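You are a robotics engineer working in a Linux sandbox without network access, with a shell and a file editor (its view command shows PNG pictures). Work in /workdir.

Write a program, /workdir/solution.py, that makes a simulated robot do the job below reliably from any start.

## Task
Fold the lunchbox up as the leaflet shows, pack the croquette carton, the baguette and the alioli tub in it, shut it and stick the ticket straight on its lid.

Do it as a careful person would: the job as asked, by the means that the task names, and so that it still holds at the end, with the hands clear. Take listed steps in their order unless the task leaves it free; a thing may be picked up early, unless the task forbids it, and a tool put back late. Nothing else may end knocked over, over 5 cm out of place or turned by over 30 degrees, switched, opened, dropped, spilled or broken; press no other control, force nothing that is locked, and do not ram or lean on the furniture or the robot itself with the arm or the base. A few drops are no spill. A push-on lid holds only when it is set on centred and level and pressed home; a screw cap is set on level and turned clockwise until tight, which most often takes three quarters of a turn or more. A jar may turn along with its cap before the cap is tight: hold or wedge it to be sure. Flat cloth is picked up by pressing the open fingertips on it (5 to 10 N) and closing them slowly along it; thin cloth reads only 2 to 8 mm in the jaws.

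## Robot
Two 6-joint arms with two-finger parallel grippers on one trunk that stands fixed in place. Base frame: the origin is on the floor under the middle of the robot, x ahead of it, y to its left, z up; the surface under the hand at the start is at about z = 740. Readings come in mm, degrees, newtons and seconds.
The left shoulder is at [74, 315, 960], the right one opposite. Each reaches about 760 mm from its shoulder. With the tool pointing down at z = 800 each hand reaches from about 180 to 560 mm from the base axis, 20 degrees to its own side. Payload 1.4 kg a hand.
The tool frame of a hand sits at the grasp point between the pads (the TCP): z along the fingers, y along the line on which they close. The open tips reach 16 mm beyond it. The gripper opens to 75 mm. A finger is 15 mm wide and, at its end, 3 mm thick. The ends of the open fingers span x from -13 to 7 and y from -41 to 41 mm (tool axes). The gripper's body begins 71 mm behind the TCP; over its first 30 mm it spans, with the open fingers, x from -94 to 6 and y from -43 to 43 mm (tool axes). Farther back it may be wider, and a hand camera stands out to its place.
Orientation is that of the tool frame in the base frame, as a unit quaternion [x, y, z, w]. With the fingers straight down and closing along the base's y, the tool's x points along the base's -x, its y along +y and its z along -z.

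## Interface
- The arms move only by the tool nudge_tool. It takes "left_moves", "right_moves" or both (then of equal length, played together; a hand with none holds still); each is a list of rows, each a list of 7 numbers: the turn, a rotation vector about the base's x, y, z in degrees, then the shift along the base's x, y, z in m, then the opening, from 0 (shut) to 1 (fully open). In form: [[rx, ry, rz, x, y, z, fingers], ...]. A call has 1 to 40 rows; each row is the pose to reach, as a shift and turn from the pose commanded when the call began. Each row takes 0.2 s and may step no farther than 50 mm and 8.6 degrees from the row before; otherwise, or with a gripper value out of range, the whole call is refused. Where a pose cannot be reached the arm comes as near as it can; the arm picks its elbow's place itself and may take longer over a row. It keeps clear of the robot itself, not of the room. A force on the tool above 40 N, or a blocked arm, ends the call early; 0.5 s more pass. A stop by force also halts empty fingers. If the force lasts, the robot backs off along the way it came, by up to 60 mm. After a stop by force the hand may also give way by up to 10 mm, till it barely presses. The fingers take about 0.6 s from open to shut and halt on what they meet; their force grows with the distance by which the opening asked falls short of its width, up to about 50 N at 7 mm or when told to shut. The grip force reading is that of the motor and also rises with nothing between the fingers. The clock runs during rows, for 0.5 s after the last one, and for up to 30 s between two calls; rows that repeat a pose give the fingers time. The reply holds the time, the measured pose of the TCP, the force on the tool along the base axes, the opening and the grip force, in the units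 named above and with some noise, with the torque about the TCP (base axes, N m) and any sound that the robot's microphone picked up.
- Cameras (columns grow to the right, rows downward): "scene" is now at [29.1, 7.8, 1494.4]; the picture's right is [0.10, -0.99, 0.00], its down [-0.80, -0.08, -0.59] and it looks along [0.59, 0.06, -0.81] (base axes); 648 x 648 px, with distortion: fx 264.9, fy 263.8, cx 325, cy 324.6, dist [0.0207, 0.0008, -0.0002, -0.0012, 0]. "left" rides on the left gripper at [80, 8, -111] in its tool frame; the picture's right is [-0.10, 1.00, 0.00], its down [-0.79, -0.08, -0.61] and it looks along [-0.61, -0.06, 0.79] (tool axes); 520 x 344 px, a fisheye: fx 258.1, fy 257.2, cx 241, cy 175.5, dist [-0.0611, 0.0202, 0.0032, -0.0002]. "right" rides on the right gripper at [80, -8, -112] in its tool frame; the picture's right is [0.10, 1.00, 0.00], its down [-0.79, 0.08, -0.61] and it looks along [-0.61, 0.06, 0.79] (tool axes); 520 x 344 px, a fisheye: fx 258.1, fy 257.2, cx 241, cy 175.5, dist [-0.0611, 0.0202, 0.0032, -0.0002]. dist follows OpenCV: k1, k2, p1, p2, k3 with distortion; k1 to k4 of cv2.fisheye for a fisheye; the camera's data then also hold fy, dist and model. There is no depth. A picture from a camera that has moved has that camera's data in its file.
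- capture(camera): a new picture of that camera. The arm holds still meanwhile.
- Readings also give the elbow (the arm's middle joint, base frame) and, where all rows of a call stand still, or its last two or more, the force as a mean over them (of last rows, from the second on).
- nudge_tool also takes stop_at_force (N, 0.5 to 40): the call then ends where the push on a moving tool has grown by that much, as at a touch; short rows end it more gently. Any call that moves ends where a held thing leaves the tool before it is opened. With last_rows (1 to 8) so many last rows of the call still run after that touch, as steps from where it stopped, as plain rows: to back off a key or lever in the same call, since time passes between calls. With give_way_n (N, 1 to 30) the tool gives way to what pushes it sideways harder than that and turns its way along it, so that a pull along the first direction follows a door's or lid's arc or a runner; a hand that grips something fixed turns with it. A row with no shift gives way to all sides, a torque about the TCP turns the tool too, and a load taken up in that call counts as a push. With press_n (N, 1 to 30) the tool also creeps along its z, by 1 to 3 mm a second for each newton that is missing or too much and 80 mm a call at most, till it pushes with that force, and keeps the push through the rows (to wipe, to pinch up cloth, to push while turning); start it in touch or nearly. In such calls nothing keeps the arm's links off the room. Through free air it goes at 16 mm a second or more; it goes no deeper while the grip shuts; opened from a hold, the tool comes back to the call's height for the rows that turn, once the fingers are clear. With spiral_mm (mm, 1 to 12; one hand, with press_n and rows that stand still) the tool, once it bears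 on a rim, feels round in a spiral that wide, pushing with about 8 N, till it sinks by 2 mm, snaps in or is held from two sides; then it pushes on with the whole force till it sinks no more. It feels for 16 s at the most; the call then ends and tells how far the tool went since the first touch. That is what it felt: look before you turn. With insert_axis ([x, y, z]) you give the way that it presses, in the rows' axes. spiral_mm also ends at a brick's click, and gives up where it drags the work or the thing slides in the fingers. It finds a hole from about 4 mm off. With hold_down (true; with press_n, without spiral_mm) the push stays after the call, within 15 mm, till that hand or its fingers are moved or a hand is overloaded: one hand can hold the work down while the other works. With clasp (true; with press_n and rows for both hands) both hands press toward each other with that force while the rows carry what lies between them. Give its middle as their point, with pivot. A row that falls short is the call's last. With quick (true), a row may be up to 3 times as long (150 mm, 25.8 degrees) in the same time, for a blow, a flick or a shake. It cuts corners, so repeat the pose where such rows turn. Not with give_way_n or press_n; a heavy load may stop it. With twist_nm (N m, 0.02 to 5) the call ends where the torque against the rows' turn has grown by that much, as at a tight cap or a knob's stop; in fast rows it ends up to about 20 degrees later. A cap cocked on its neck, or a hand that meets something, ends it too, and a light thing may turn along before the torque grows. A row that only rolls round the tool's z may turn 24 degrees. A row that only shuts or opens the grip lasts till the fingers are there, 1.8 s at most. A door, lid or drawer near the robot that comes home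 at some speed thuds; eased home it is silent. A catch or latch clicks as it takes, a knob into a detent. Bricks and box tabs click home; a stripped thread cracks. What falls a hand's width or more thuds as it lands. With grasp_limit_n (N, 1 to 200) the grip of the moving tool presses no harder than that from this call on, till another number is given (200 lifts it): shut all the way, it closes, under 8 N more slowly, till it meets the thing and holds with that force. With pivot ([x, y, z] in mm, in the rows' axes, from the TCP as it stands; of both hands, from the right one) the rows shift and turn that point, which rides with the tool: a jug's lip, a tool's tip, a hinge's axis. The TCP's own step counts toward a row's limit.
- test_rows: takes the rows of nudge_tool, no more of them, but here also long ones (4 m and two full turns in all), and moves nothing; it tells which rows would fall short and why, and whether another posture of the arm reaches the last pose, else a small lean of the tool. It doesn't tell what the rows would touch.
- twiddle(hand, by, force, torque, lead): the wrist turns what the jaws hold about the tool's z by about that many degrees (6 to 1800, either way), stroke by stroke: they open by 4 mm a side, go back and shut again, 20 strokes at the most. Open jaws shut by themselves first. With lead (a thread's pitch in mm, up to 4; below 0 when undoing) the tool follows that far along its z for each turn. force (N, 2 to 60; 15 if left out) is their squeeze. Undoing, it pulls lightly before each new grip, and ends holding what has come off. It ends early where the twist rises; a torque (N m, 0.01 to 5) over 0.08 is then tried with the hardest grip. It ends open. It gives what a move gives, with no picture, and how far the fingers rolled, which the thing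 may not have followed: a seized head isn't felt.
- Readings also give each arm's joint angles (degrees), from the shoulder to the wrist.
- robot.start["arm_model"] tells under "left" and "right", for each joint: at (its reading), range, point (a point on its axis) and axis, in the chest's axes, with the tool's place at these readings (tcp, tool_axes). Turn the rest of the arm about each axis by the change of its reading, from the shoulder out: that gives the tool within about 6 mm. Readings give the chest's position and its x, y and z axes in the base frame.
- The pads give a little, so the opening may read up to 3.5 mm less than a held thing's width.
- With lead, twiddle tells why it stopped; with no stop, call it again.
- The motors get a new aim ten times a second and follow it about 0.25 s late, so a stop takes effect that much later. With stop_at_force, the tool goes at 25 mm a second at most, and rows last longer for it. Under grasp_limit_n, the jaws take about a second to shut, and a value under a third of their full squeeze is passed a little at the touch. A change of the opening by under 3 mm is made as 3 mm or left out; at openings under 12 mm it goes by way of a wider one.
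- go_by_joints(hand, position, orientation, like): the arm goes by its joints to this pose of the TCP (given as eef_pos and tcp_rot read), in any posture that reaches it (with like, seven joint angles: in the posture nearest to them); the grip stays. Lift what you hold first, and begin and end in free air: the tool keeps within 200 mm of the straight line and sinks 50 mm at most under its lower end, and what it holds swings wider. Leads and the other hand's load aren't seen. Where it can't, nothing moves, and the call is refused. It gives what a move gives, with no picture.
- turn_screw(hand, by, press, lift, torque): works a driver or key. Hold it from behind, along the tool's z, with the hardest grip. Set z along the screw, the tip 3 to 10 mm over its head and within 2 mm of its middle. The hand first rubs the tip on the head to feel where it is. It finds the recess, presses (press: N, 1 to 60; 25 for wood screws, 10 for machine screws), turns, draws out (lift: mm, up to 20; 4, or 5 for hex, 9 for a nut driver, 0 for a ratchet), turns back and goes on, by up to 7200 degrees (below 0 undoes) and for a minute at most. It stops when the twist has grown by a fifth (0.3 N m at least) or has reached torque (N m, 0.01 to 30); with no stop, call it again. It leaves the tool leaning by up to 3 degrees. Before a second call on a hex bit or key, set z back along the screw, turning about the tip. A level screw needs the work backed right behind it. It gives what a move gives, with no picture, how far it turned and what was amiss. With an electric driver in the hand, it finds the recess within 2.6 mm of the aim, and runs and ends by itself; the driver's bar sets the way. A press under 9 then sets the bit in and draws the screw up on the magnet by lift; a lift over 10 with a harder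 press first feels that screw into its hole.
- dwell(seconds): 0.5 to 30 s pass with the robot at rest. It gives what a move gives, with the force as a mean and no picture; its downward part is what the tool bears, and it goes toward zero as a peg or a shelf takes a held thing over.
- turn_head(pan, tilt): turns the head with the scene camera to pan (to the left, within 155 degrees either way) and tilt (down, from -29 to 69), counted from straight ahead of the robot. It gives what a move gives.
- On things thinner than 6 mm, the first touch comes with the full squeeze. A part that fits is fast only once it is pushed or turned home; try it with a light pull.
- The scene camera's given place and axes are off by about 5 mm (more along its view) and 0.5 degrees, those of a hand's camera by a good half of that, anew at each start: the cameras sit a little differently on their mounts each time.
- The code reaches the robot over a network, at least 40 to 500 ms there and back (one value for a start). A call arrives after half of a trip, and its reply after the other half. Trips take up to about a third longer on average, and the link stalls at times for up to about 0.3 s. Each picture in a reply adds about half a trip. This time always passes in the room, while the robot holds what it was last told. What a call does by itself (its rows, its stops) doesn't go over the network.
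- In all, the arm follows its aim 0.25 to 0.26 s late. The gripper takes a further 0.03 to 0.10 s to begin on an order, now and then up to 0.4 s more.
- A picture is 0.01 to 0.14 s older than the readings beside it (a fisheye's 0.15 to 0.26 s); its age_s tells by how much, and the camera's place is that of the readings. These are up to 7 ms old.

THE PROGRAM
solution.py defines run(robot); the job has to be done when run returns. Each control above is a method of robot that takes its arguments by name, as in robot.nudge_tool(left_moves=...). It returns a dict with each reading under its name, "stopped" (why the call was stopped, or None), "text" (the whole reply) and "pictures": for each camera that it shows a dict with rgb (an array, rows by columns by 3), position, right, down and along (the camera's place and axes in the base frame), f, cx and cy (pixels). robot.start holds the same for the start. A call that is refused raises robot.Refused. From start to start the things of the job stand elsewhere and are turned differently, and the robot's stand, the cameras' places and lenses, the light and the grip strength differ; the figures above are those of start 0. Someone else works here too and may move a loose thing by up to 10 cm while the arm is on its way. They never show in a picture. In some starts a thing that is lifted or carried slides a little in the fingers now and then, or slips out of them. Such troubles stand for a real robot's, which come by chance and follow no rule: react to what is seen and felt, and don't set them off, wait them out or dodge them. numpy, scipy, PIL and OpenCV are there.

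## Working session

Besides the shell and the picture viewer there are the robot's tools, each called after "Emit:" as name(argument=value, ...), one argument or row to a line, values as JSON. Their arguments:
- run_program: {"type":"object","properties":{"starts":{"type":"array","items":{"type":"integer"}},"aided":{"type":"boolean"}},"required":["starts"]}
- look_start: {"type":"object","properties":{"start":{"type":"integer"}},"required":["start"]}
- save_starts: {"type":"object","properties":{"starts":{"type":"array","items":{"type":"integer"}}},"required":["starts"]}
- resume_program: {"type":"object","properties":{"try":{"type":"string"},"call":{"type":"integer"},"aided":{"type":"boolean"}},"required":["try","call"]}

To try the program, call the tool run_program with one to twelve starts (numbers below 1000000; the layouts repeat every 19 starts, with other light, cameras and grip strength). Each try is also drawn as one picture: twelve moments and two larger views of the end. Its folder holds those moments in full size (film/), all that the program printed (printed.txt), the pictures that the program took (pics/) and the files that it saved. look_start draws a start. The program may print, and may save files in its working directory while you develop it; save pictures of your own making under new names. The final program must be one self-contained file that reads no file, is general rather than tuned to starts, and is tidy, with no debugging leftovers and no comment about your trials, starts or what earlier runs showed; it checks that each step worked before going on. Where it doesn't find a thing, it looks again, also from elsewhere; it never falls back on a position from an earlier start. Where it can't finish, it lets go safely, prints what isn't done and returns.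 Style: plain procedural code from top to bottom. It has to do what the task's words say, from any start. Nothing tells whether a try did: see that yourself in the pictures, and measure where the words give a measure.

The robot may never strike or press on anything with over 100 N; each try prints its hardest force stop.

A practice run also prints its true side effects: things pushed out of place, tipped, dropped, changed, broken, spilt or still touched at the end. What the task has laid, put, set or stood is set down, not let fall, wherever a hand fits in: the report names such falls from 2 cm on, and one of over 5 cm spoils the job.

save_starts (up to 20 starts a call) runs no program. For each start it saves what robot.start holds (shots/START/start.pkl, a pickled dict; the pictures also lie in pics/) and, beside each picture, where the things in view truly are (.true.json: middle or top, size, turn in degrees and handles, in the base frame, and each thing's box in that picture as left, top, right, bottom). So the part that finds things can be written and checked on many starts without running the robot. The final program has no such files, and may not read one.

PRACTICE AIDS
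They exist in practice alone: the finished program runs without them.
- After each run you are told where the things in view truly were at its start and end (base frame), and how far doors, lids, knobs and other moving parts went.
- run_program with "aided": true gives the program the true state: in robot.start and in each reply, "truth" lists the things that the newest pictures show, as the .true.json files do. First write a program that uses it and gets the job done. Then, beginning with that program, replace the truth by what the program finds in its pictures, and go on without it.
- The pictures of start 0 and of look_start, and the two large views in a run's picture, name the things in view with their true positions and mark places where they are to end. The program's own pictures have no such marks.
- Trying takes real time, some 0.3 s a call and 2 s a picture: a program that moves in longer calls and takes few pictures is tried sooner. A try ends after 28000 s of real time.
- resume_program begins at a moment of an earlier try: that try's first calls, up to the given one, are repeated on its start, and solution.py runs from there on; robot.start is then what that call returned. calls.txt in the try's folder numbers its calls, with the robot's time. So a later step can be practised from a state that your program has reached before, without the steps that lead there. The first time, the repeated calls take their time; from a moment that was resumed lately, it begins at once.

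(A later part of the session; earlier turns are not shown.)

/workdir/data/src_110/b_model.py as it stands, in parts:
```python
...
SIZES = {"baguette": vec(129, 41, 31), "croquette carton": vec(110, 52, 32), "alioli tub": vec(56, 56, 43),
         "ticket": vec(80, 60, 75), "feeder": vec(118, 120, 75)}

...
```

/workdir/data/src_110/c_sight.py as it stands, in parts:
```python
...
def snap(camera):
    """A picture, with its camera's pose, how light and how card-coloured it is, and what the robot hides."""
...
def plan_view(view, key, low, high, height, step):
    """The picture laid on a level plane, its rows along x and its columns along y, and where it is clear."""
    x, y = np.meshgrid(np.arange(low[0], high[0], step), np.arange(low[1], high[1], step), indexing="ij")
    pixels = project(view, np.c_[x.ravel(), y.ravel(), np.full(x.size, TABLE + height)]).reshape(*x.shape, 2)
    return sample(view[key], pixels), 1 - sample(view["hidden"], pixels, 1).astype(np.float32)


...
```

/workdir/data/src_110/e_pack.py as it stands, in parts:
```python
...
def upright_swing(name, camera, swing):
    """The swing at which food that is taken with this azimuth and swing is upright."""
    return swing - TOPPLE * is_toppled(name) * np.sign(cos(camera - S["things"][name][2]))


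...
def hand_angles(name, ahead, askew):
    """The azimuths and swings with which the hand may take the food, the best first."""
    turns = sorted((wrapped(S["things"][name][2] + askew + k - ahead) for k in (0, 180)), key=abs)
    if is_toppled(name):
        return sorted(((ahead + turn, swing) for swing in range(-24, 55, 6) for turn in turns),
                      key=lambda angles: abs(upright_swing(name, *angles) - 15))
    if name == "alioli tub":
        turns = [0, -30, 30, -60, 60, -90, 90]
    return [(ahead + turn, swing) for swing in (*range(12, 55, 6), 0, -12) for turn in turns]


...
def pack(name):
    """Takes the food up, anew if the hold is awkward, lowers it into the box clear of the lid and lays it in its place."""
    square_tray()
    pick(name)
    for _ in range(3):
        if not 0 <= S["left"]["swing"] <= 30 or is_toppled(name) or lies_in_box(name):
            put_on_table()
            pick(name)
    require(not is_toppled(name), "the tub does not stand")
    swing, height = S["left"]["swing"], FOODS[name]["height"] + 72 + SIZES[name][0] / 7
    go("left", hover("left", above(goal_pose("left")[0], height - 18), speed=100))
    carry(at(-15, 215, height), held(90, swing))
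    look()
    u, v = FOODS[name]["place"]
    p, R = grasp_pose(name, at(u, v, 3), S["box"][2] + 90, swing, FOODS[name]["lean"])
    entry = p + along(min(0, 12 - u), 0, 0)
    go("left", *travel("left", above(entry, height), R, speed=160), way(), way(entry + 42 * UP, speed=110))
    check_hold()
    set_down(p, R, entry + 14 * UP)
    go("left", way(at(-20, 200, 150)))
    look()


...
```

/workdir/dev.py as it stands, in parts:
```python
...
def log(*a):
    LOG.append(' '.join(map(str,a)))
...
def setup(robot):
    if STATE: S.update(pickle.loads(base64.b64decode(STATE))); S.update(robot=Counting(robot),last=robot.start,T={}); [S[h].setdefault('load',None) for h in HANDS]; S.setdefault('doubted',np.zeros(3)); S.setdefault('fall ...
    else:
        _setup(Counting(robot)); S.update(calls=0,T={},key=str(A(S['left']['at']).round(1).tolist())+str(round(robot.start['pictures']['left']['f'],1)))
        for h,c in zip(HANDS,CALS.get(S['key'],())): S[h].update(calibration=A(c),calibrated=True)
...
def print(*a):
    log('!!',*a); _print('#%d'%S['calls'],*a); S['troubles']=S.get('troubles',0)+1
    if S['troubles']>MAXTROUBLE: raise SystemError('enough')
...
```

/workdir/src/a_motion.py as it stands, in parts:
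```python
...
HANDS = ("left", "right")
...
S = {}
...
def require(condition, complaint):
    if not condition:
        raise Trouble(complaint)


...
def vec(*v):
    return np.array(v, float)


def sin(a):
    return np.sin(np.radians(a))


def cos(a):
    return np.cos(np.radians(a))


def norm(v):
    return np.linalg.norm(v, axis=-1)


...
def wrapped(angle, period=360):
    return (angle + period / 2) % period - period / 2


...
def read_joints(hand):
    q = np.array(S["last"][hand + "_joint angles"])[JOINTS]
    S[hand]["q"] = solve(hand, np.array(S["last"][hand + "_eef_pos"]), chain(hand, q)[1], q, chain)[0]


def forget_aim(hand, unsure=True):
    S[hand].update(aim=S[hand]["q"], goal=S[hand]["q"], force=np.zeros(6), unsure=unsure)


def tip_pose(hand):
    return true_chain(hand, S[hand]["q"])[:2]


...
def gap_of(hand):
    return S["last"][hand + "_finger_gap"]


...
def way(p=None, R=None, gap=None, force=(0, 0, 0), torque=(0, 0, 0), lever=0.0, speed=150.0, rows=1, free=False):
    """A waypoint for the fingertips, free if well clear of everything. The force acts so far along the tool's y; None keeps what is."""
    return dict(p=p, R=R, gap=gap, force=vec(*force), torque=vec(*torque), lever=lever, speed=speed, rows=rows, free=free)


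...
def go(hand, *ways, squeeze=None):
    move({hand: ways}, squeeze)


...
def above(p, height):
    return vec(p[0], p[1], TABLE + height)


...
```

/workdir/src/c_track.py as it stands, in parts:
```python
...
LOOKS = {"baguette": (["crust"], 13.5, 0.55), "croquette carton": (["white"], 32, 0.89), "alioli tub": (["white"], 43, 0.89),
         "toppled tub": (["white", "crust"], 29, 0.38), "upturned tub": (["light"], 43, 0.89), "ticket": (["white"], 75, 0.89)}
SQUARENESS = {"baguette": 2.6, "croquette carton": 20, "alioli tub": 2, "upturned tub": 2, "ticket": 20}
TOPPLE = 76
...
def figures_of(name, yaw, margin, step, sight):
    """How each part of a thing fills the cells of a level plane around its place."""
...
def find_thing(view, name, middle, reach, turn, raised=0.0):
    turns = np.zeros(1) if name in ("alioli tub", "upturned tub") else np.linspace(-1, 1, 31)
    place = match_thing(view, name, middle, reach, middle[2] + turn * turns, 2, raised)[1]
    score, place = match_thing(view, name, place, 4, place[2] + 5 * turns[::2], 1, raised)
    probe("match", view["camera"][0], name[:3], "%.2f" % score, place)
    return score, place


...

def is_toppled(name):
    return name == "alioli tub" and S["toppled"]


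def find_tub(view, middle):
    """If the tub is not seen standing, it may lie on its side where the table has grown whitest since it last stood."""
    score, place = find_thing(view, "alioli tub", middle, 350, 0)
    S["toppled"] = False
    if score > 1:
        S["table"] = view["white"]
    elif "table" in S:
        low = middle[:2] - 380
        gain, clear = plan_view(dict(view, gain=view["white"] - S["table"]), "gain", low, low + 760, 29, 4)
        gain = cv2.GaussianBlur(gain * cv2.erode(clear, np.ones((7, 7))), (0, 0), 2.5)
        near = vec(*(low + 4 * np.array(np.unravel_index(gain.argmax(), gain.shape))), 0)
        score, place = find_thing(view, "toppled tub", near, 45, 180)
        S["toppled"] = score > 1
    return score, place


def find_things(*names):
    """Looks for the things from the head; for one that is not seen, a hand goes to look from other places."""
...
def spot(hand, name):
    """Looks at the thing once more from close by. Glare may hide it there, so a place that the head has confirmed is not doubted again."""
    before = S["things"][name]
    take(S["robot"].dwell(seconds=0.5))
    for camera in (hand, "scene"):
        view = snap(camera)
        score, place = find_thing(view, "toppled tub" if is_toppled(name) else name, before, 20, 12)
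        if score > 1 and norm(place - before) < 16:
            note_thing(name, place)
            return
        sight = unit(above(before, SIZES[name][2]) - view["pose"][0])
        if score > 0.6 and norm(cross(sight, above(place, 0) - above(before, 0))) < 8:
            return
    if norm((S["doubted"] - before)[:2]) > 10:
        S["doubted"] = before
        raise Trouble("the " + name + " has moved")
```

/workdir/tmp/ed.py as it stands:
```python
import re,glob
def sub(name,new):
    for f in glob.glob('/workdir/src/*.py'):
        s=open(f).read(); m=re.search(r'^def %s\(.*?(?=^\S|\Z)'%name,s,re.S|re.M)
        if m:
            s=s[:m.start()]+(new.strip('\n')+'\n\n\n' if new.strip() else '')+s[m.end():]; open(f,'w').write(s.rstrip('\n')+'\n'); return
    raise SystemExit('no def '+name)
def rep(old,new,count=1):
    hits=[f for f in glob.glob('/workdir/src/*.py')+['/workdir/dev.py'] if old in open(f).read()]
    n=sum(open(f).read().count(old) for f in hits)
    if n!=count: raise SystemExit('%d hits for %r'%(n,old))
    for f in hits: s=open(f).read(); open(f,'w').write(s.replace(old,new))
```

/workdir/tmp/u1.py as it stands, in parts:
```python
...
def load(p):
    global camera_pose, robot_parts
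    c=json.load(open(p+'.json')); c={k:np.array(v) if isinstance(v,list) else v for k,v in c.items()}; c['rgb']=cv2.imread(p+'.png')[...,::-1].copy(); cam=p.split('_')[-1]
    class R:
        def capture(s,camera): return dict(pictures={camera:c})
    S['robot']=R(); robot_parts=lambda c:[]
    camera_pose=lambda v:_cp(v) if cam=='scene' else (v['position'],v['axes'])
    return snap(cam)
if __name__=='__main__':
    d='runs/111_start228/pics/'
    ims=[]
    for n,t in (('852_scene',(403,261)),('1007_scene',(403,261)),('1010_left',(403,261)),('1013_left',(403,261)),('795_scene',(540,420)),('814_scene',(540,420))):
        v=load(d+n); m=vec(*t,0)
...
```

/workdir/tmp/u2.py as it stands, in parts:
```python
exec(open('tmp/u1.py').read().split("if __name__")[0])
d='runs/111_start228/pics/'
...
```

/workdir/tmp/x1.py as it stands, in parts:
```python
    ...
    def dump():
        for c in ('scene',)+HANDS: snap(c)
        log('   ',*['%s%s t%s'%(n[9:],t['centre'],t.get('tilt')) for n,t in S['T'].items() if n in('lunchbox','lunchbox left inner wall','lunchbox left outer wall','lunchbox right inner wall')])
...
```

```bash
cd /workdir && cat > tmp/e22.py <<'EOF'
import sys; sys.path.insert(0,'tmp')
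from ed import rep, sub
rep('"upturned tub": (["light"], 43, 0.89)','"upturned tub": (["light"], 43, 0.83)')
rep('''         "ticket": vec(80, 60, 75), "feeder"''','''         "upturned tub": vec(39, 39, 43), "ticket": vec(80, 60, 75), "feeder"''')
sub('is_toppled','''
def guise(name):
    """The name of the thing as it looks now."""
    return S["tub"] if name == "alioli tub" else name


def is_toppled(name):
    return guise(name) == "toppled tub"
''')
sub('find_tub','''
def find_tub(view, middle):
    """The tub may stand upright or on its lid, or lie on its side where the table has grown whitest since it last stood."""
    for S["tub"] in ("alioli tub", "upturned tub"):
        score, place = find_thing(view, S["tub"], middle, 350, 0)
        if score > 1:
            S["table"] = view["white"]
            return score, place
    if "table" in S:
        low = middle[:2] - 380
        gain, clear = plan_view(dict(view, gain=view["white"] - S["table"]), "gain", low, low + 760, 29, 4)
        gain = cv2.GaussianBlur(gain * cv2.erode(clear, np.ones((7, 7))), (0, 0), 2.5)
        near = vec(*(low + 4 * np.array(np.unravel_index(gain.argmax(), gain.shape))), 0)
        score, place = find_thing(view, "toppled tub", near, 45, 180)
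    S["tub"] = "toppled tub" if score > 1 else "alioli tub"
    return score, place
'''.replace('''    for S["tub"] in ("alioli tub", "upturned tub"):
        score, place = find_thing(view, S["tub"], middle, 350, 0)
        if score > 1:
            S["table"] = view["white"]''','''    for name in ("alioli tub", "upturned tub"):
        score, place = find_thing(view, name, middle, 350, 0)
        if score > 1:
            S.update(tub=name, table=view["white"])'''))
rep('find_thing(view, "toppled tub" if is_toppled(name) else name, before','find_thing(view, guise(name), before')
rep('''    return swing - TOPPLE * is_toppled(name)''','''    if guise(name) == "upturned tub":
        return swing - 180
    return swing - TOPPLE * is_toppled(name)''')
rep('''    if is_toppled(name):
        return sorted(((ahead + turn, swing) for swing in range(-24, 55, 6) for turn in turns),
                      key=lambda angles: abs(upright_swing(name, *angles) - 15))
    if name == "alioli tub":
        turns = [0, -30, 30, -60, 60, -90, 90]
''','''    if name == "alioli tub" and not is_toppled(name):
        turns = [0, -30, 30, -60, 60, -90, 90]
    if guise(name) != name:
        return sorted(((ahead + turn, swing) for swing in range(-24, 55, 6) for turn in turns),
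                      key=lambda angles: abs(upright_swing(name, *angles) - 15))
''')
rep('<= 30 or is_toppled(name) or lies_in_box','<= 30 or guise(name) != name or lies_in_box')
rep('require(not is_toppled(name), "the tub does not stand")','require(guise(name) == name, "the tub does not stand upright")')
rep("S.setdefault('toppled',False)","S.setdefault('tub','alioli tub')")
EOF
python3 tmp/e22.py
cat > tmp/fake.py <<'EOF'
import pickle,numpy as np,base64,cv2
a=pickle.load(open('runs/109_start152/ckpt_16.pkl','rb')); b=pickle.load(open('runs/112_start228/ckpt_3.pkl','rb'))
for k in ('left','right','scene','gauge','key'): a[k]=b[k]
a['box']=np.array([400.,4,0]); a['seen']=(a['box'],dict(a['folds'])); a['calls']=810
print({k:v for k,v in a.items() if k not in('left','right')})
pickle.dump(a,open('runs/112_start228/ckpt_16.pkl','wb'))
png=base64.b64encode(cv2.imencode('.png',cv2.imread('runs/111_start228/pics/750_scene.png')[...,0])[1]).decode()
open('tmp/x_head.py','w').write(f'''
_setup2=setup
def setup(robot):
    _setup2(robot)
    S['table']=np.log(cv2.GaussianBlur(cv2.imdecode(np.frombuffer(base64.b64decode("{png}"),np.uint8),0).astype(np.float32),(0,0),0.7)+3)
    for h in HANDS: read_joints(h); forget_aim(h); S[h]['gap']=min(75,gap_of(h))
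    begin()
def tub(tag):
    for c in ('left','scene'): snap(c)
    t=S['T'].get('alioli tub'); p,R=tip_pose('left')
    log('TUB',tag,'#%d'%S['calls'],'tip',p,'z',R[:,2].round(2).tolist(),'gap',gap_of('left'),t and (t['centre'],t['tilt'],t['yaw']))
''')
EOF
python3 tmp/fake.py
cat > tmp/x_b1.py <<'EOF'
def begin():
    tub('held'); p,R=tip_pose('left')
    go("left", way(gap=gap_of("left") + 6, rows=3), squeeze=200); tub('open')
    go("left", way(p - 25 * R[:, 2], speed=30)); tub('25')
    go("left", way(p - 75 * R[:, 2], speed=80), way(above(p - 75 * R[:, 2], 130))); tub('up')
EOF
cat tmp/x_head.py tmp/x_b1.py > tmp/x_all.py; python3 mk.py --first 16 --last 16 --run 112_start228 --trouble 2 --extra tmp/x_all.py
```

```text
{'clicks': 4, 'braced': {}, 'anchor': None, 'fallen': None, 'toppled': False, 'packed': ['baguette', 'croquette carton'], 'locked': ['right outer', 'right top', 'right inner', 'right front ear', 'right back ear', 'base', 'front', 'back', 'left outer', 'left top', 'left inner', 'left front ear', 'left back ear', 'base', 'front', 'back'], 'folds': {'left back ear': np.float64(90.0), 'right back ear': np.float64(90.0), 'back': np.float64(89.00303109709749), 'front': np.float64(89.00003152900618), 'right front ear': np.float64(90.0), 'left front ear': np.float64(90.0), 'left outer': np.float64(89.99958285643022), 'left top': np.float64(93.0), 'left inner': np.float64(87.0), 'right outer': np.float64(89.99947000871073), 'right top': np.float64(92.99999836176971), 'right inner': np.float64(87.0), 'base': np.float64(-0.0021010882903476744)}, 'things': {'baguette': array([416.        , 366.        , -80.86666667]), 'croquette carton': array([348.        , 500.        ,  -0.73333333]), 'alioli tub': array([495., 497.,   0.]), 'feeder': array([ 547.49165948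, -244.52845853,   19.66666667]), 'ticket': array([ 507.        , -259.        ,   19.66666667])}, 'doubted': array([0., 0., 0.]), 'scene': {'calibration': array([-0.16105053, -0.11289596,  0.06752332,  0.00929801,  0.10659962,
        1.52710495])}, 'calls': 810, 'key': '[-5.8, 14.2, 94.5, 71.2, 90.6, -6.8]258.1', 'step': 16, 'troubles': 0, 'attempt': 0, 'box': array([400.,   4.,   0.]), 'seen': (array([400.,   4.,   0.]), {'left back ear': np.float64(90.0), 'right back ear': np.float64(90.0), 'back': np.float64(89.00303109709749), 'front': np.float64(89.00003152900618), 'right front ear': np.float64(90.0), 'left front ear': np.float64(90.0), 'left outer': np.float64(89.99958285643022), 'left top': np.float64(93.0), 'left inner': np.float64(87.0), 'right outer': np.float64(89.99947000871073), 'right top': np.float64(92.99999836176971), 'right inner': np.float64(87.0), 'base': np.float64(-0.0021010882903476744)}), 'gauge': (array([313.        ,  19.        ,  18.53497036]), array([315.37738565,  17.03859838,  18.62658626])), 'share': np.float64(0.93), 'inside': 0, 'station': array([ 8.84072325, 40.        ,  0.        ])}
resume 112_start228 call 810
```

Emit:
resume_program(
  try="111_start228",
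  call=810,
  aided=true,
)

```text
start 228: the program ran to its end; ended at 1415 s after 156 calls; force stops 0; side effects: none; picture: runs/113_start228/film.png
truly, at the start (base frame, mm): lunchbox middle [313.0, 19.0, 741.0], turned -72.0 degrees; croquette carton middle [469.0, 294.0, 756.0], turned 56.0 degrees; lunchbox inside top [317.0, 20.0, 743.0], turned -72.0 degrees; baguette middle [677.0, 388.0, 755.0], turned -51.0 degrees; alioli tub middle [497.0, 415.0, 762.0], turned 90.0 degrees; ticket middle [498.0, -265.0, 815.0], turned -70.0 degrees; lunchbox right front ear middle [266.0, -131.0, 741.0], turned to -0.0 degrees (shut 90.0, open 0.0); lunchbox front wall middle [225.0, -10.0, 741.0], turned to 0.0 degrees (shut 90.0, open 0.0); lunchbox right outer wall middle [356.0, -109.0, 741.0], turned to 0.0 degrees (shut 90.0, open 0.0); lunchbox right wall top middle [367.0, -142.0, 741.0], turned to 0.0 degrees (shut 90.0, open 0.0); lunchbox right inner wall middle [378.0, -175.0, 741.0], turned to 0.0 degrees (shut 90.0, open 0.0); lunchbox left inner wall middle [248.0, 213.0, 741.0], turned to 0.0 degrees (shut 90.0, open 0.0); lunchbox left back ear middle [360.0, 169.0, 741.0], turned to 0.0 degrees (shut 90.0, open 0.0); lunchbox right back ear middle [440.0, -73.0, 741.0], turned to 0.0 degrees (shut 90.0, open 0.0); lunchbox back wall middle [401.0, 49.0, 741.0], turned to -0.0 degrees (shut 90.0, open 0.0); lunchbox left lid wing middle [452.0, 187.0, 741.0], turned to 0.0 degrees (shut 90.0, open 0.0)
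truly, at the end (base frame, mm): lunchbox middle [400.0, 5.0, 741.0], turned -90.0 degrees; croquette carton middle [387.0, -26.0, 759.0], turned -90.0 degrees; lunchbox inside top [404.0, 5.0, 743.0], turned -90.0 degrees; baguette middle [434.0, -14.0, 758.0], turned -89.0 degrees; alioli tub middle [390.0, 63.0, 765.0], turned 47.0 degrees; ticket middle [498.0, -265.0, 815.0], turned -70.0 degrees; lunchbox left lid wing middle [463.0, 120.0, 865.0], turned to 0.0 degrees (shut 90.0, open 0.0); lunchbox left wall top middle [400.0, 105.0, 804.0], turned to 93.7 degrees (shut 90.0, open 0.0); lunchbox left outer wall middle [400.0, 108.0, 773.0], turned to 89.6 degrees (shut 90.0, open 0.0); lunchbox left inner wall middle [400.0, 101.0, 773.0], turned to 85.6 degrees (shut 90.0, open 0.0); lunchbox lid middle [463.0, 5.0, 864.0], turned to -0.2 degrees (shut 90.0, open 0.0); lunchbox tuck flap middle [465.0, 5.0, 952.0], turned to 0.1 degrees (shut 90.0, open 0.0); lunchbox front wall middle [338.0, 5.0, 773.0], turned to 89.3 degrees (shut 90.0, open 0.0); lunchbox back wall middle [462.0, 5.0, 773.0], turned to 89.3 degrees (shut 90.0, open 0.0); lunchbox right wall top middle [400.0, -95.0, 805.0], turned to 88.3 degrees (shut 90.0, open 0.0); lunchbox right inner wall middle [400.0, -92.0, 774.0], turned to 91.1 degrees (shut 90.0, open 0.0)
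truly, parts that move: lunchbox right front ear turns from 90 (shut) to 0 (open) degrees: -0 at the start, -6.3 to 172 on the way, 89.5 at the end; lunchbox front wall turns from 90 (shut) to 0 (open) degrees: 0 at the start, 0 to 127 on the way, 89.3 at the end; lunchbox right outer wall turns from 90 (shut) to 0 (open) degrees: 0 at the start, 0 to 90.4 on the way, 89.6 at the end; lunchbox right wall top turns from 90 (shut) to 0 (open) degrees: 0 at the start, 0 to 99.3 on the way, 88.3 at the end; lunchbox right inner wall turns from 90 (shut) to 0 (open) degrees: 0 at the start, 0 to 109.9 on the way, 91.1 at the end; lunchbox left inner wall turns from 90 (shut) to 0 (open) degrees: 0 at the start, 0 to 108.4 on the way, 85.6 at the end; lunchbox left back ear turns from 90 (shut) to 0 (open) degrees: 0 at the start, 0 to 172 on the way, 89.5 at the end; lunchbox right back ear turns from 90 (shut) to 0 (open) degrees: 0 at the start, 0 to 172 on the way, 89.5 at the end
#841 pack the alioli tub: the alioli tub has moved
END last step 17
```

```bash
cd /workdir; cp data/final_110.py solution.py; cut -c1-230 runs/113_start228/log.txt; ls runs/113_start228/pics/*.png | sed 's/.*\///' | sort -n | head -20 | tr '\n' ' '; python3 - <<'EOF'
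import cv2, numpy as np, pickle
D=pickle.load(open('runs/113_start228/data.pkl','rb'))
ims=[]
for w in [w for w in D['views'] if w['camera']=='left'][:12]:
    a=cv2.imdecode(w['pic']['rgb'],1)[...,::-1].copy(); cv2.putText(a,str(w['call']),(5,25),0,.9,(0,0,255),2); ims.append(cv2.resize(a,(390,258)))
cv2.imwrite('tmp/v.png',np.vstack([np.hstack(ims[i:i+4]) for i in (0,4,8)]))
EOF
```

```text
TUB held #812 tip [377.6 260.4 768.6] z [-0.31, -0.0, -0.95] gap 54.1 ([374.0, 268.0, 784.0], 142, 48.0)
TUB open #815 tip [377.7 260.2 768.7] z [-0.31, -0.0, -0.95] gap 60.1 None
TUB 25 #818 tip [390.1 259.8 789.6] z [-0.29, -0.0, -0.96] gap 60.1 None
TUB up #821 tip [410.3 258.3 869.3] z [-0.27, -0.0, -0.96] gap 60.1 None
===== 16 pack the alioli tub #821 t1218
  match     #822 t1218 s ali 0.70 [372.  66.  90.]
  things e0 #825 s0.85 s1.09  ali[404 254   0]
  spot e1 #828 l1.13  ali[401 256   0]
  spot e2 #831 l0.91  ali[401 256   0]
  nearing   #831 t1233 l [-19 255  55] e [0.5 0.2 1.5] r0 F [ 0 -1  2] g 74.9
  spot e3 #837 l0.75  ali[401 256   0]
  nearing   #837 t1239 l [ -7 253  44] e [-0.6  0.2  0.1] r0 F [-2  0  2] g 74.9
  spot e4 #841 l0.55 s0.00  ali[401 256   0]
!! pack the alioli tub: the alioli tub has moved
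  guess     #855 t1260 0.103748694 0.9067796610169492
  survey e5 #855 [403.3   3.5   0.3] moved [ 3.3 -0.5  0.3] q0.91 LI=87 LT=93 RI=87 RT=93 1.3s
  match     #856 t1260 s ali 0.69 [372.   65.4  90.3]
  things e6 #858 s0.84 s1.09  ali[404 254   0]
  spot e7 #861 l1.14  ali[401 255   0]
  spot e8 #864 l0.93  ali[401 255   0]
  nearing   #864 t1273 l [-20 255  57] e [1.4 0.3 3.3] r0 F [ 1 -1  2] g 74.9
  spot e9 #869 l0.71  ali[401 255   0]
  nearing   #869 t1278 l [ -9 253  44] e [-1.   0.6 -0.3] r0 F [-2  0  2] g 74.9
  spot e10 #874 l0.59 s0.00  ali[401 255   0]
  nearing   #874 t1282 l [  5 251  34] e [-1.4  0.5  0.5] r0 F [-2  0  3] g 74.9
  gripped   #879 t1290 l [  7 251  34] e [0.4 0.3 0.8] r0 F [ 0 -1  1] g 40.3 6.1 | [-0.6 -0.3 -0.1] LI=86 LT=94
  lifted    #880 t1293 l [-16 254  85] e [-2.5  0.9 -3.7] r1 F [ 3  0 -3] g 38.7 | [-0.6 -0.3 -0.1] LI=86 LT=94
  above     #885 t1300 l [-23 258  86] e [ 1.4  1.  -2.5] r0 F [ 2  0 -1] g 38.7 | [-0.6 -0.3 -0.1] LI=86 LT=94
  down      #889 t1307 l [-27 257  31] e [-2.3 -0.2  1.7] r0 F [0 0 0] g 38.7 | [-0.6 -0.3 -0.1] LI=86 LT=94
  left      #891 t1311 l [  5 255 125] e [ 6.3 -1.4 -5.1] r2 F [ 1  0 -2] g 44.7 | [-0.6 -0.3 -0.1] LI=86 LT=94
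  things e11 #893 s0.83 s0.85 s1.65  ali[ 363  261 -178] err[-17.   -1.1   0. ] z24 t76
  spot e12 #896 l1.58  ali[ 371  262 -183] err[-9.  -0.1  0. ] z24 t76
  spot e13 #899 l0.96  ali[ 371  262 -183] err[-9.  -0.1  0. ] z24 t76
  nearing   #899 t1323 l [-45 259  51] e [-0.9 -0.1 -0.6] r0 F [ 0 -1  2] g 74.6 | [-0.6 -0.3 -0.1] LI=86 LT=94
  spot e14 #903 l1.09  ali[ 383  262 -186] err[ 3.  -0.1  0. ] z24 t76
  nearing   #903 t1328 l [-36 259  36] e [-0.1 -0.1 -0.3] r0 F [-3 -1  0] g 74.6 | [-0.6 -0.3 -0.1] LI=86 LT=94
  spot e15 #906 l1.30  ali[ 388  259 -187] err[ 8.  -3.1  0. ] z24 t76
  nearing   #906 t1331 l [-13 257  22] e [ 1.7 -0.9  0.7] r0 F [-2  0  1] g 74.6 | [-0.6 -0.3 -0.1] LI=86 LT=94
  gripped   #913 t1341 l [-14 258  22] e [ 0.8 -0.1  0.8] r0 F [ 0 -1  1] g 42.4 7.2 | [-0.6 -0.3 -0.1] LI=86 LT=94
  lifted    #914 t1343 l [-27 260  76] e [0.3 0.1 0. ] r0 F [ 0  0 -4] g 42.4 | [-0.6 -0.3 -0.1] LI=86 LT=94
  above     #919 t1350 l [-22 257  74] e [ 3.  -0.1 -1.8] r1 F [-2  0 -2] g 42.4 | [-0.6 -0.3 -0.1] LI=86 LT=94
  down      #922 t1354 l [-25 256  30] e [ 0.2 -0.3 -0. ] r0 F [-1  1  0] g 42.4 | [-0.6 -0.3 -0.1] LI=86 LT=94
  left      #924 t1359 l [  4 256 125] e [ 5.9 -0.5 -5.4] r2 F [ 0  0 -1] g 48.6 | [-0.6 -0.3 -0.1] LI=86 LT=94
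  things e16 #926 s1.08  ali[401 265   0] err[-2.  -0.2  0. ] z22 t0
  spot e17 #929 l1.09  ali[402 265   0] err[-1.  -0.2  0. ] z22 t0
  spot e18 #932 l1.08  ali[401 265   0] err[-2.  -0.2  0. ] z22 t0
  nearing   #932 t1370 l [ -5 262  65] e [ 0.2  0.4 -0. ] r0 F [1 1 2] g 74.9 | [-0.6 -0.3 -0.1] LI=86 LT=94
  spot e19 #935 l1.02  ali[401 265   0] err[-2.  -0.2  0. ] z22 t0
  nearing   #935 t1373 l [ -3 262  49] e [-0.  -0.1  0.3] r0 F [0 0 2] g 74.9 | [-0.6 -0.3 -0.1] LI=86 LT=94
  spot e20 #938 l0.84  ali[401 265   0] err[-2.  -0.2  0. ] z22 t0
  nearing   #938 t1377 l [  1 262  30] e [ 0.1  0.4 -1. ] r0 F [0 0 1] g 74.9 | [-0.6 -0.3 -0.1] LI=86 LT=94
  gripped   #943 t1384 l [  1 261  30] e [ 0.   0.1 -0.4] r0 F [ 0 -1  0] g 54.3 3.8 | [-0.6 -0.3 -0.1] LI=86 LT=94
  lifted    #944 t1386 l [  0 262  85] e [ 4.4  0.2 -0.5] r1 F [ 0  0 -2] g 54.3 | [-0.6 -0.3 -0.1] LI=86 LT=94
  look e21 #950 [403.3   3.1   0.3] moved [ 0.1 -0.4  0. ] q0.82 LI=87 LT=93 RI=87 RT=93 | ERR [ 0.6 -0.1  0.1] right top+5 right inner-4 0.4s
     in box bag[ 33. -19.] y1 z18 t0 cro[-14. -31.] y-0 z19 t0
  above     #955 t1401 l [-15  59  76] e [-1.1  1.5 -0.3] r0 F [-2  1 -1] g 54.3 | [-0.6  0.1 -0.1] LI=86 LT=94
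  down      #958 t1406 l [-12  56  36] e [ 1.8 -1.2  0.9] r0 F [1 0 0] g 54.3 | [-0.7  0.1 -0.2] LI=86 LT=94
  left      #960 t1410 l [-15  70 133] e [ 5.6 -3.   3. ] r1 F [ 0  0 -2] g 60.3 | [-0.6  0.1 -0.1] LI=86 LT=94
  look e22 #965 [403.3   3.4   0.3] moved [ 0.   0.4 -0. ] q0.91 LI=87 LT=93 RI=87 RT=93 | ERR [0.6 0.3 0.1] right top+5 right inner-4 0.4s
     in box bag[ 33. -19.] y1 z18 t0 cro[-14. -31.] y-0 z19 t0 ali[-11.  58.] y-43 z25 t0
  match     #966 t1413 s ali 1.11 [391.1  61.4  90.3]
872_left.png 873_scene.png 875_left.png 876_scene.png 878_left.png 879_scene.png 881_left.png 882_scene.png 883_scene.png 886_scene.png 889_left.png 892_left.png 898_left.png 901_left.png 902_scene.png 911_scene.png 914_scene.png 915_left.png 916_right.png 917_scene.png 
```

View /workdir/tmp/v.png

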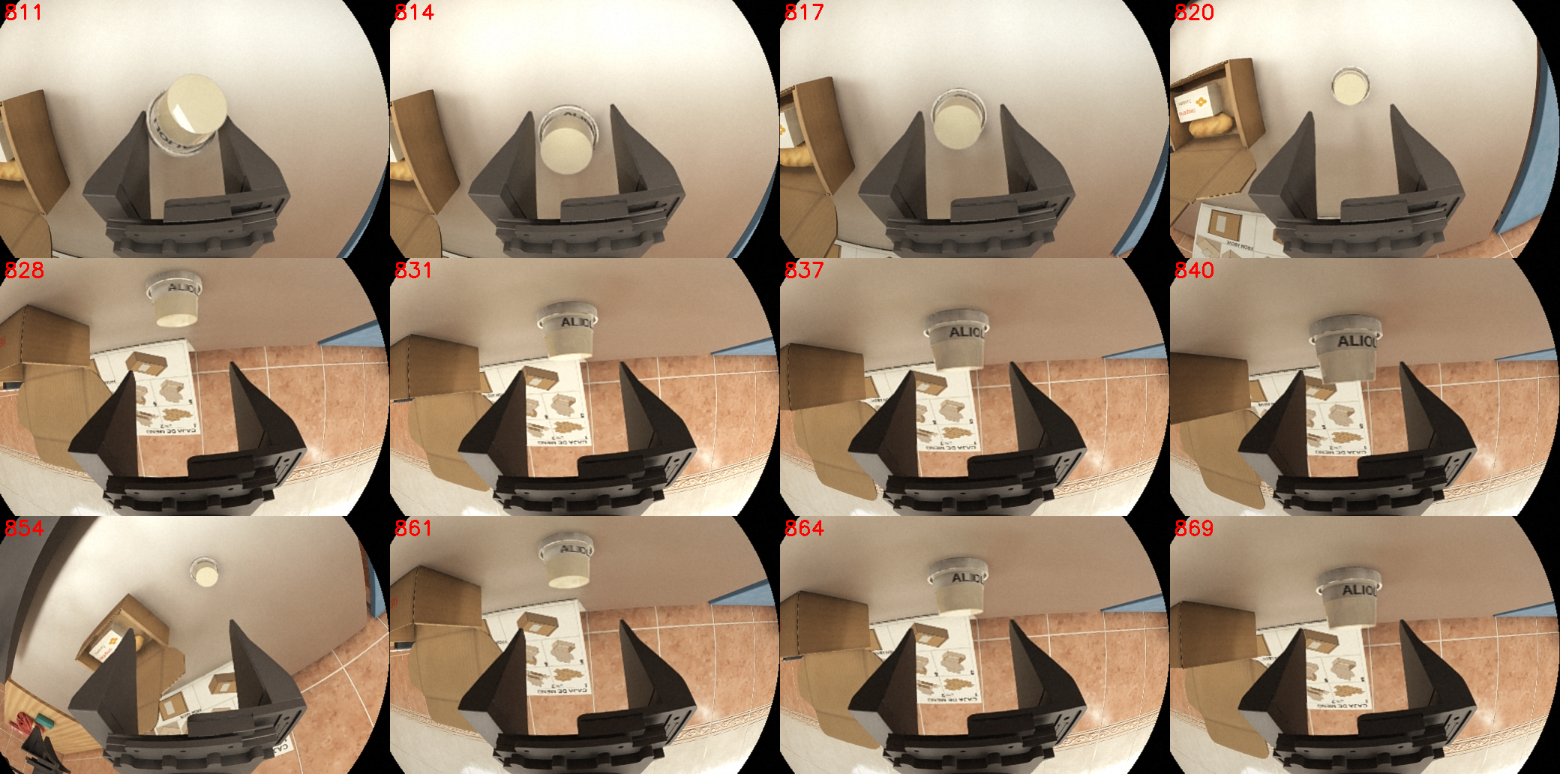

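```bash
cd /workdir && cat > tmp/u3.py <<'EOF'
exec(open('tmp/u1.py').read().split("if __name__")[0])
d='runs/111_start228/pics/'
cases=[('228a',load(d+'795_scene'),vec(500,475,58)),('228b',load(d+'814_scene'),vec(500,475,58))]
for r in sorted(glob.glob('runs/*/data.pkl')):
    if ' t76' not in open(r.replace('data.pkl','log.txt')).read(): continue
    D=pickle.load(open(r,'rb')); seen=[]
    for e in D['events']:
        if e['kind']=='things' and 60<e['truth']['more'].get('alioli tub',(0,0))[1]<100:
            t=e['truth']['things']['alioli tub']; w=D['views'][e['first']]; c=dict(w['pic'])
            if w['camera']!='scene' or any(norm((t-o)[:2])<5 for o in seen): continue
            seen.append(t); c['rgb']=cv2.imdecode(c['rgb'],1)
            class R:
                def capture(s,camera): return dict(pictures={camera:c})
            S['robot']=R(); S['scene']=e['before'].get('scene',S['scene']); camera_pose=_cp
            cases.append((r[5:-9],snap('scene'),t))
pickle.dump(cases,open('tmp/cases.pkl','wb'))
ims=[]
for n,v,t in cases:
    s,p=find_thing(v,'toppled tub',t*(1,1,0),45,180); s2,p2=find_thing(v,'toppled tub',vec(*t[:2],p[2]+180),45,60)
    print(n,t[:2],round(float(s),2),p,round(float(s2),2),p2)
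    row=[]
    rgb=np.dstack([plan_view(dict(v,c=np.float32(v['rgb'][...,k])),'c',t[:2]-60,t[:2]+60,29,0.6)[0] for k in (2,1,0)]).astype(np.uint8); row.append(rgb)
    for key in ('white','crust','tone'):
        a=plan_view(v,key,t[:2]-60,t[:2]+60,29,0.6)[0]; a=a-np.median(a); row.append(np.dstack([np.clip(128+a*(250 if key in('white','light') else 900),0,255).astype(np.uint8)]*3))
    f=figures_of('toppled tub',p[2],100,0.6,above(t,29)-v['pose'][0]); f=np.dstack([f[0],f[0]+f[1],f[0]+f[1]])[:200,:200]*255; row.append(np.roll(f,((p-t)[:2]/.6).astype(int),(0,1)).astype(np.uint8))
    ims.append(np.vstack([a[::-1,::-1][:200,:200] for a in row]))
cv2.imwrite('tmp/v.png',np.hstack(ims))
EOF
time python3 tmp/u3.py
```

```text
228a [500. 475.] 1.18 [ 510.  482. -147.] 1.1 [515.  490.   67.3]
228b [500. 475.] 1.22 [512.  482.  -97.7] 1.09 [504.  487.  146.7]
094_start23 [527.   45.8] 0.63 [ 481.    58.8 -175. ] 0.42 [499.   61.8   3.3]
100_start119 [460.3 418.7] 1.33 [456.3 434.7 119. ] 0.81 [467.3 416.7 270.7]
104_start114 [354.1 404.6] 1.09 [362.1 422.6  69. ] 0.83 [359.1 408.6 288.7]
104_start114 [563.1 399.3] 1.82 [ 547.1  393.3 -157.7] 1.01 [558.1 395.3   5.3]
104_start114 [399.  297.6] 1.38 [395.  313.6 106.3] 0.79 [397.  295.6 221.3]
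104_start114 [385.7  66.6] 1.35 [ 381.7   74.6 -121. ] 1.18 [410.7  65.6 102. ]
113_start228 [380.  262.1] 1.65 [ 363.   261.1 -179.7] 0.96 [375.  266.1  20. ]
real	0m12.723s
user	0m5.938s
sys	0m2.750s
```

View /workdir/tmp/v.png

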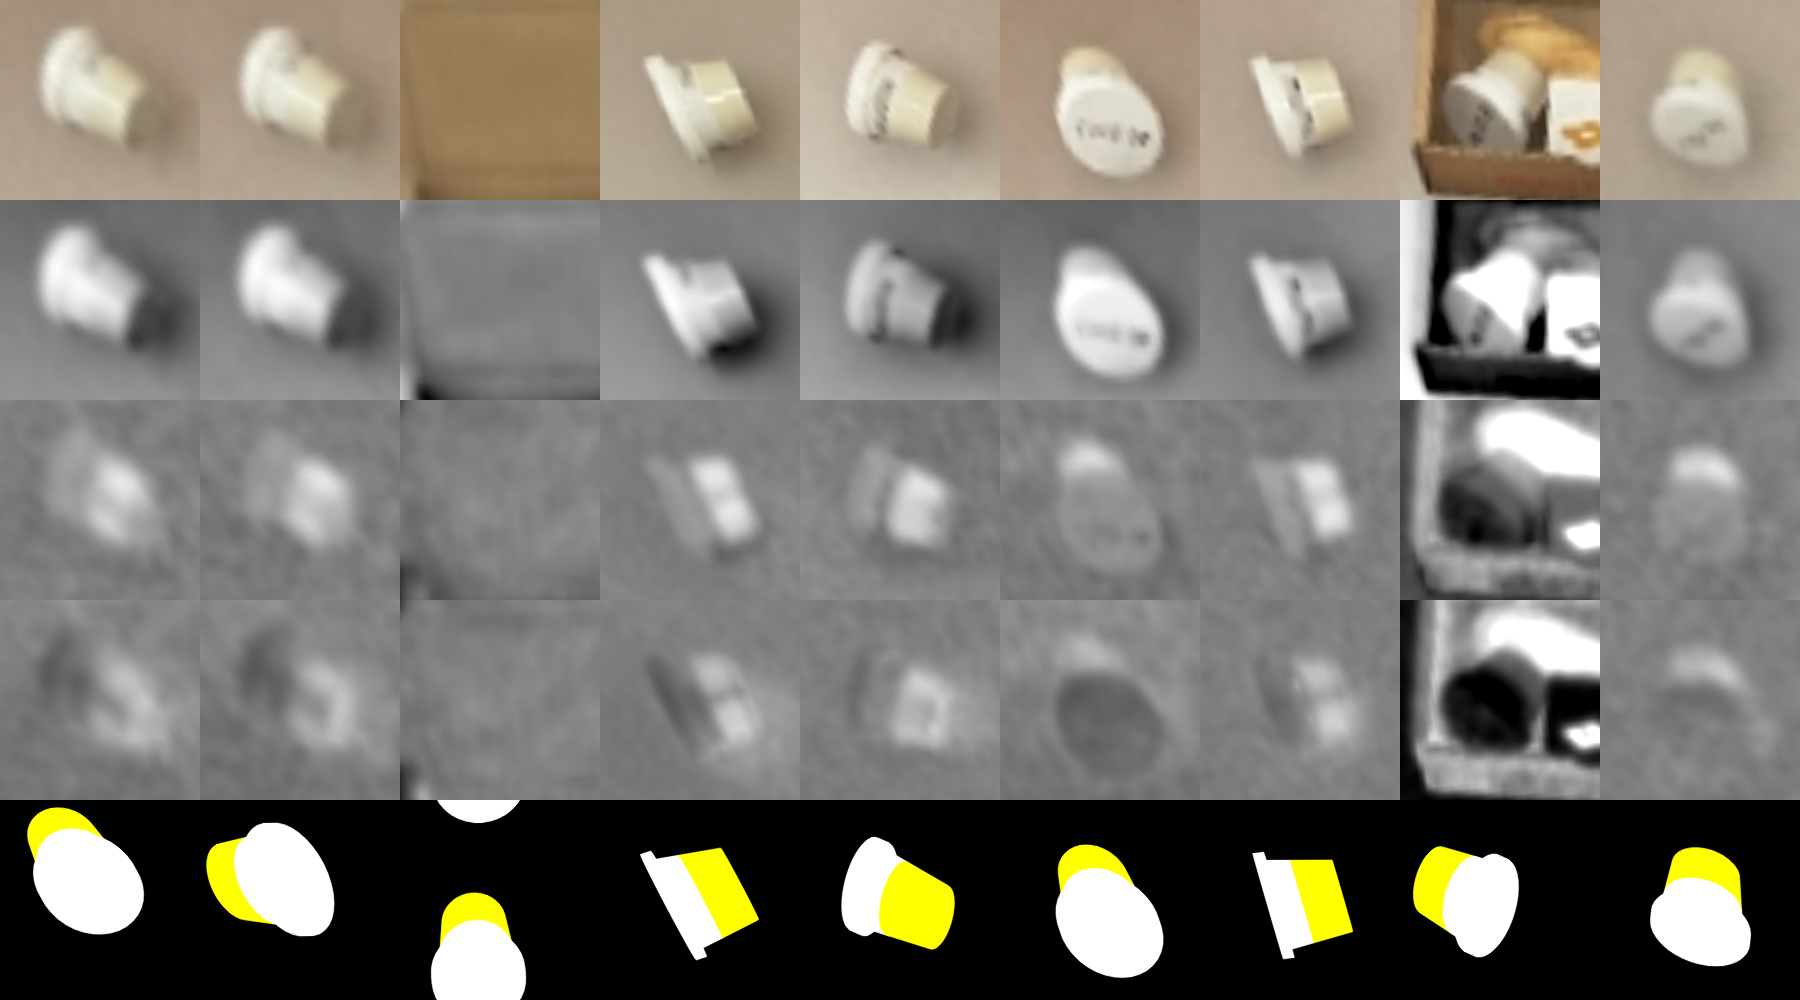

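```bash
cd /workdir && cat > tmp/u4.py <<'EOF'
exec(open('tmp/u1.py').read().split("if __name__")[0])
cases=[c for c in pickle.load(open('tmp/cases.pkl','rb')) if not c[0].startswith('094')]; true=[58,64,119,69,-158,106,140,-180]
_tf=tub_figures
def variant(keys,mix,gain):
    global tub_figures
    def tub_figures(*a):
        w,y=_tf(*a); return [m[0]*w+m[1]*y for m in mix]
    LOOKS['toppled tub']=(keys,29,0.38); out=[]
    for (n,v,t),y in zip(cases,true):
        v=dict(v,tone=v['tone']*gain,crust=v['crust']*gain)
        s,p=find_thing(v,'toppled tub',t*(1,1,0),45,180); s2,p2=find_thing(v,'toppled tub',vec(*t[:2],y+180),45,90)
        lid=t[:2]+19*vec(cos(y),sin(y))
        out.append('%.2f/%.2f %4.0f %2.0f'%(s,s2,wrapped(p[2]-y),norm(p[:2]-lid)))
    print(keys,mix,gain); print('   ',' | '.join(out))
variant(['white','crust'],[(1,0),(0,1)],1)
for g in (1,3):
    variant(['white','tone'],[(1,.7),(-1,1)],g)
    variant(['white','tone'],[(1,.7),(-.5,.7)],g)
    variant(['white','crust'],[(1,.7),(0,1)],g)
    variant(['white','crust'],[(1,.4),(0,1)],g)
    variant(['white','tone'],[(1,.4),(-1,1)],g)
EOF
time python3 tmp/u4.py
```

```text
['white', 'crust'] [(1, 0), (0, 1)] 1
    1.18/1.18  155  9 | 1.22/1.22 -162 11 | 1.33/0.81    0  5 | 1.09/0.82    0  1 | 1.82/1.01    0  2 | 1.38/0.80    0  3 | 1.35/1.35   99 11 | 1.65/0.99    0  2
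['white', 'tone'] [(1, 0.7), (-1, 1)] 1
    0.83/0.68    9  5 | 0.85/0.76    3  7 | 1.11/0.46   -1  5 | 0.78/0.50    1  1 | 1.40/0.76    1  3 | 1.11/0.49    2  3 | 1.40/1.12   16  5 | 1.22/0.65    2  2
['white', 'tone'] [(1, 0.7), (-0.5, 0.7)] 1
    0.97/0.90    7  6 | 0.99/0.95    1  8 | 1.27/0.62   -1  4 | 0.92/0.69    1  1 | 1.63/1.00    1  3 | 1.31/0.62    2  3 | 1.46/1.10   16  5 | 1.44/0.85    2  2
['white', 'crust'] [(1, 0.7), (0, 1)] 1
    1.14/1.07    5  6 | 1.16/1.07   -2  8 | 1.57/0.90   -1  4 | 1.12/0.97    3  1 | 1.87/1.19    2  2 | 1.66/0.93    5  3 | 1.42/1.08    9 28 | 1.67/1.01    2  2
['white', 'crust'] [(1, 0.4), (0, 1)] 1
    1.07/1.07  154  9 | 1.06/1.09  149 10 | 1.46/0.67   -1  4 | 1.09/0.87    0  1 | 1.85/1.06    2  2 | 1.51/0.71    2  3 | 1.38/1.04    3 30 | 1.66/0.95    2  2
['white', 'tone'] [(1, 0.4), (-1, 1)] 1
    0.81/0.76   10  5 | 0.82/0.82 -162 11 | 1.05/0.56    1  5 | 0.76/0.47   -1  1 | 1.38/0.79    2  3 | 1.03/0.51    2  3 | 1.42/1.26   16  6 | 1.21/0.67    2  2
['white', 'tone'] [(1, 0.7), (-1, 1)] 3
    1.20/0.93   10  4 | 1.25/0.97    3  6 | 1.55/0.68   -1  5 | 1.10/0.48    1  2 | 1.87/0.94    0  3 | 1.55/0.66    6  4 | 1.66/1.46   16  5 | 1.65/0.87    2  2
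['white', 'tone'] [(1, 0.7), (-0.5, 0.7)] 3
    1.27/1.01   10  5 | 1.32/1.11    3  7 | 1.62/0.70   -1  5 | 1.18/0.65    2  1 | 1.99/1.00    0  3 | 1.65/0.73    2  3 | 1.65/1.36   16  5 | 1.78/0.88    2  2
['white', 'crust'] [(1, 0.7), (0, 1)] 3
    1.45/1.23    7  4 | 1.48/1.24    1  7 | 1.94/1.24   -1  4 | 1.43/1.17    3  1 | 2.15/1.34    2  2 | 2.04/1.22    5  3 | 1.60/0.99    6 29 | 2.00/1.06    2  2
['white', 'crust'] [(1, 0.4), (0, 1)] 3
    1.47/1.22    9  4 | 1.48/1.08    3  6 | 1.86/1.02   -1  5 | 1.41/1.07    3  1 | 2.13/1.21    0  2 | 1.89/1.04    5  3 | 1.58/1.21    3 30 | 2.00/1.00    2  2
['white', 'tone'] [(1, 0.4), (-1, 1)] 3
    1.20/0.96   11  4 | 1.26/1.03    3  7 | 1.50/0.67    1  5 | 1.09/0.53    1  1 | 1.86/1.01    0  3 | 1.47/0.58    2  3 | 1.60/1.60   84  6 | 1.65/0.93    0  2
real	0m38.036s
user	0m36.679s
sys	0m0.249s
```

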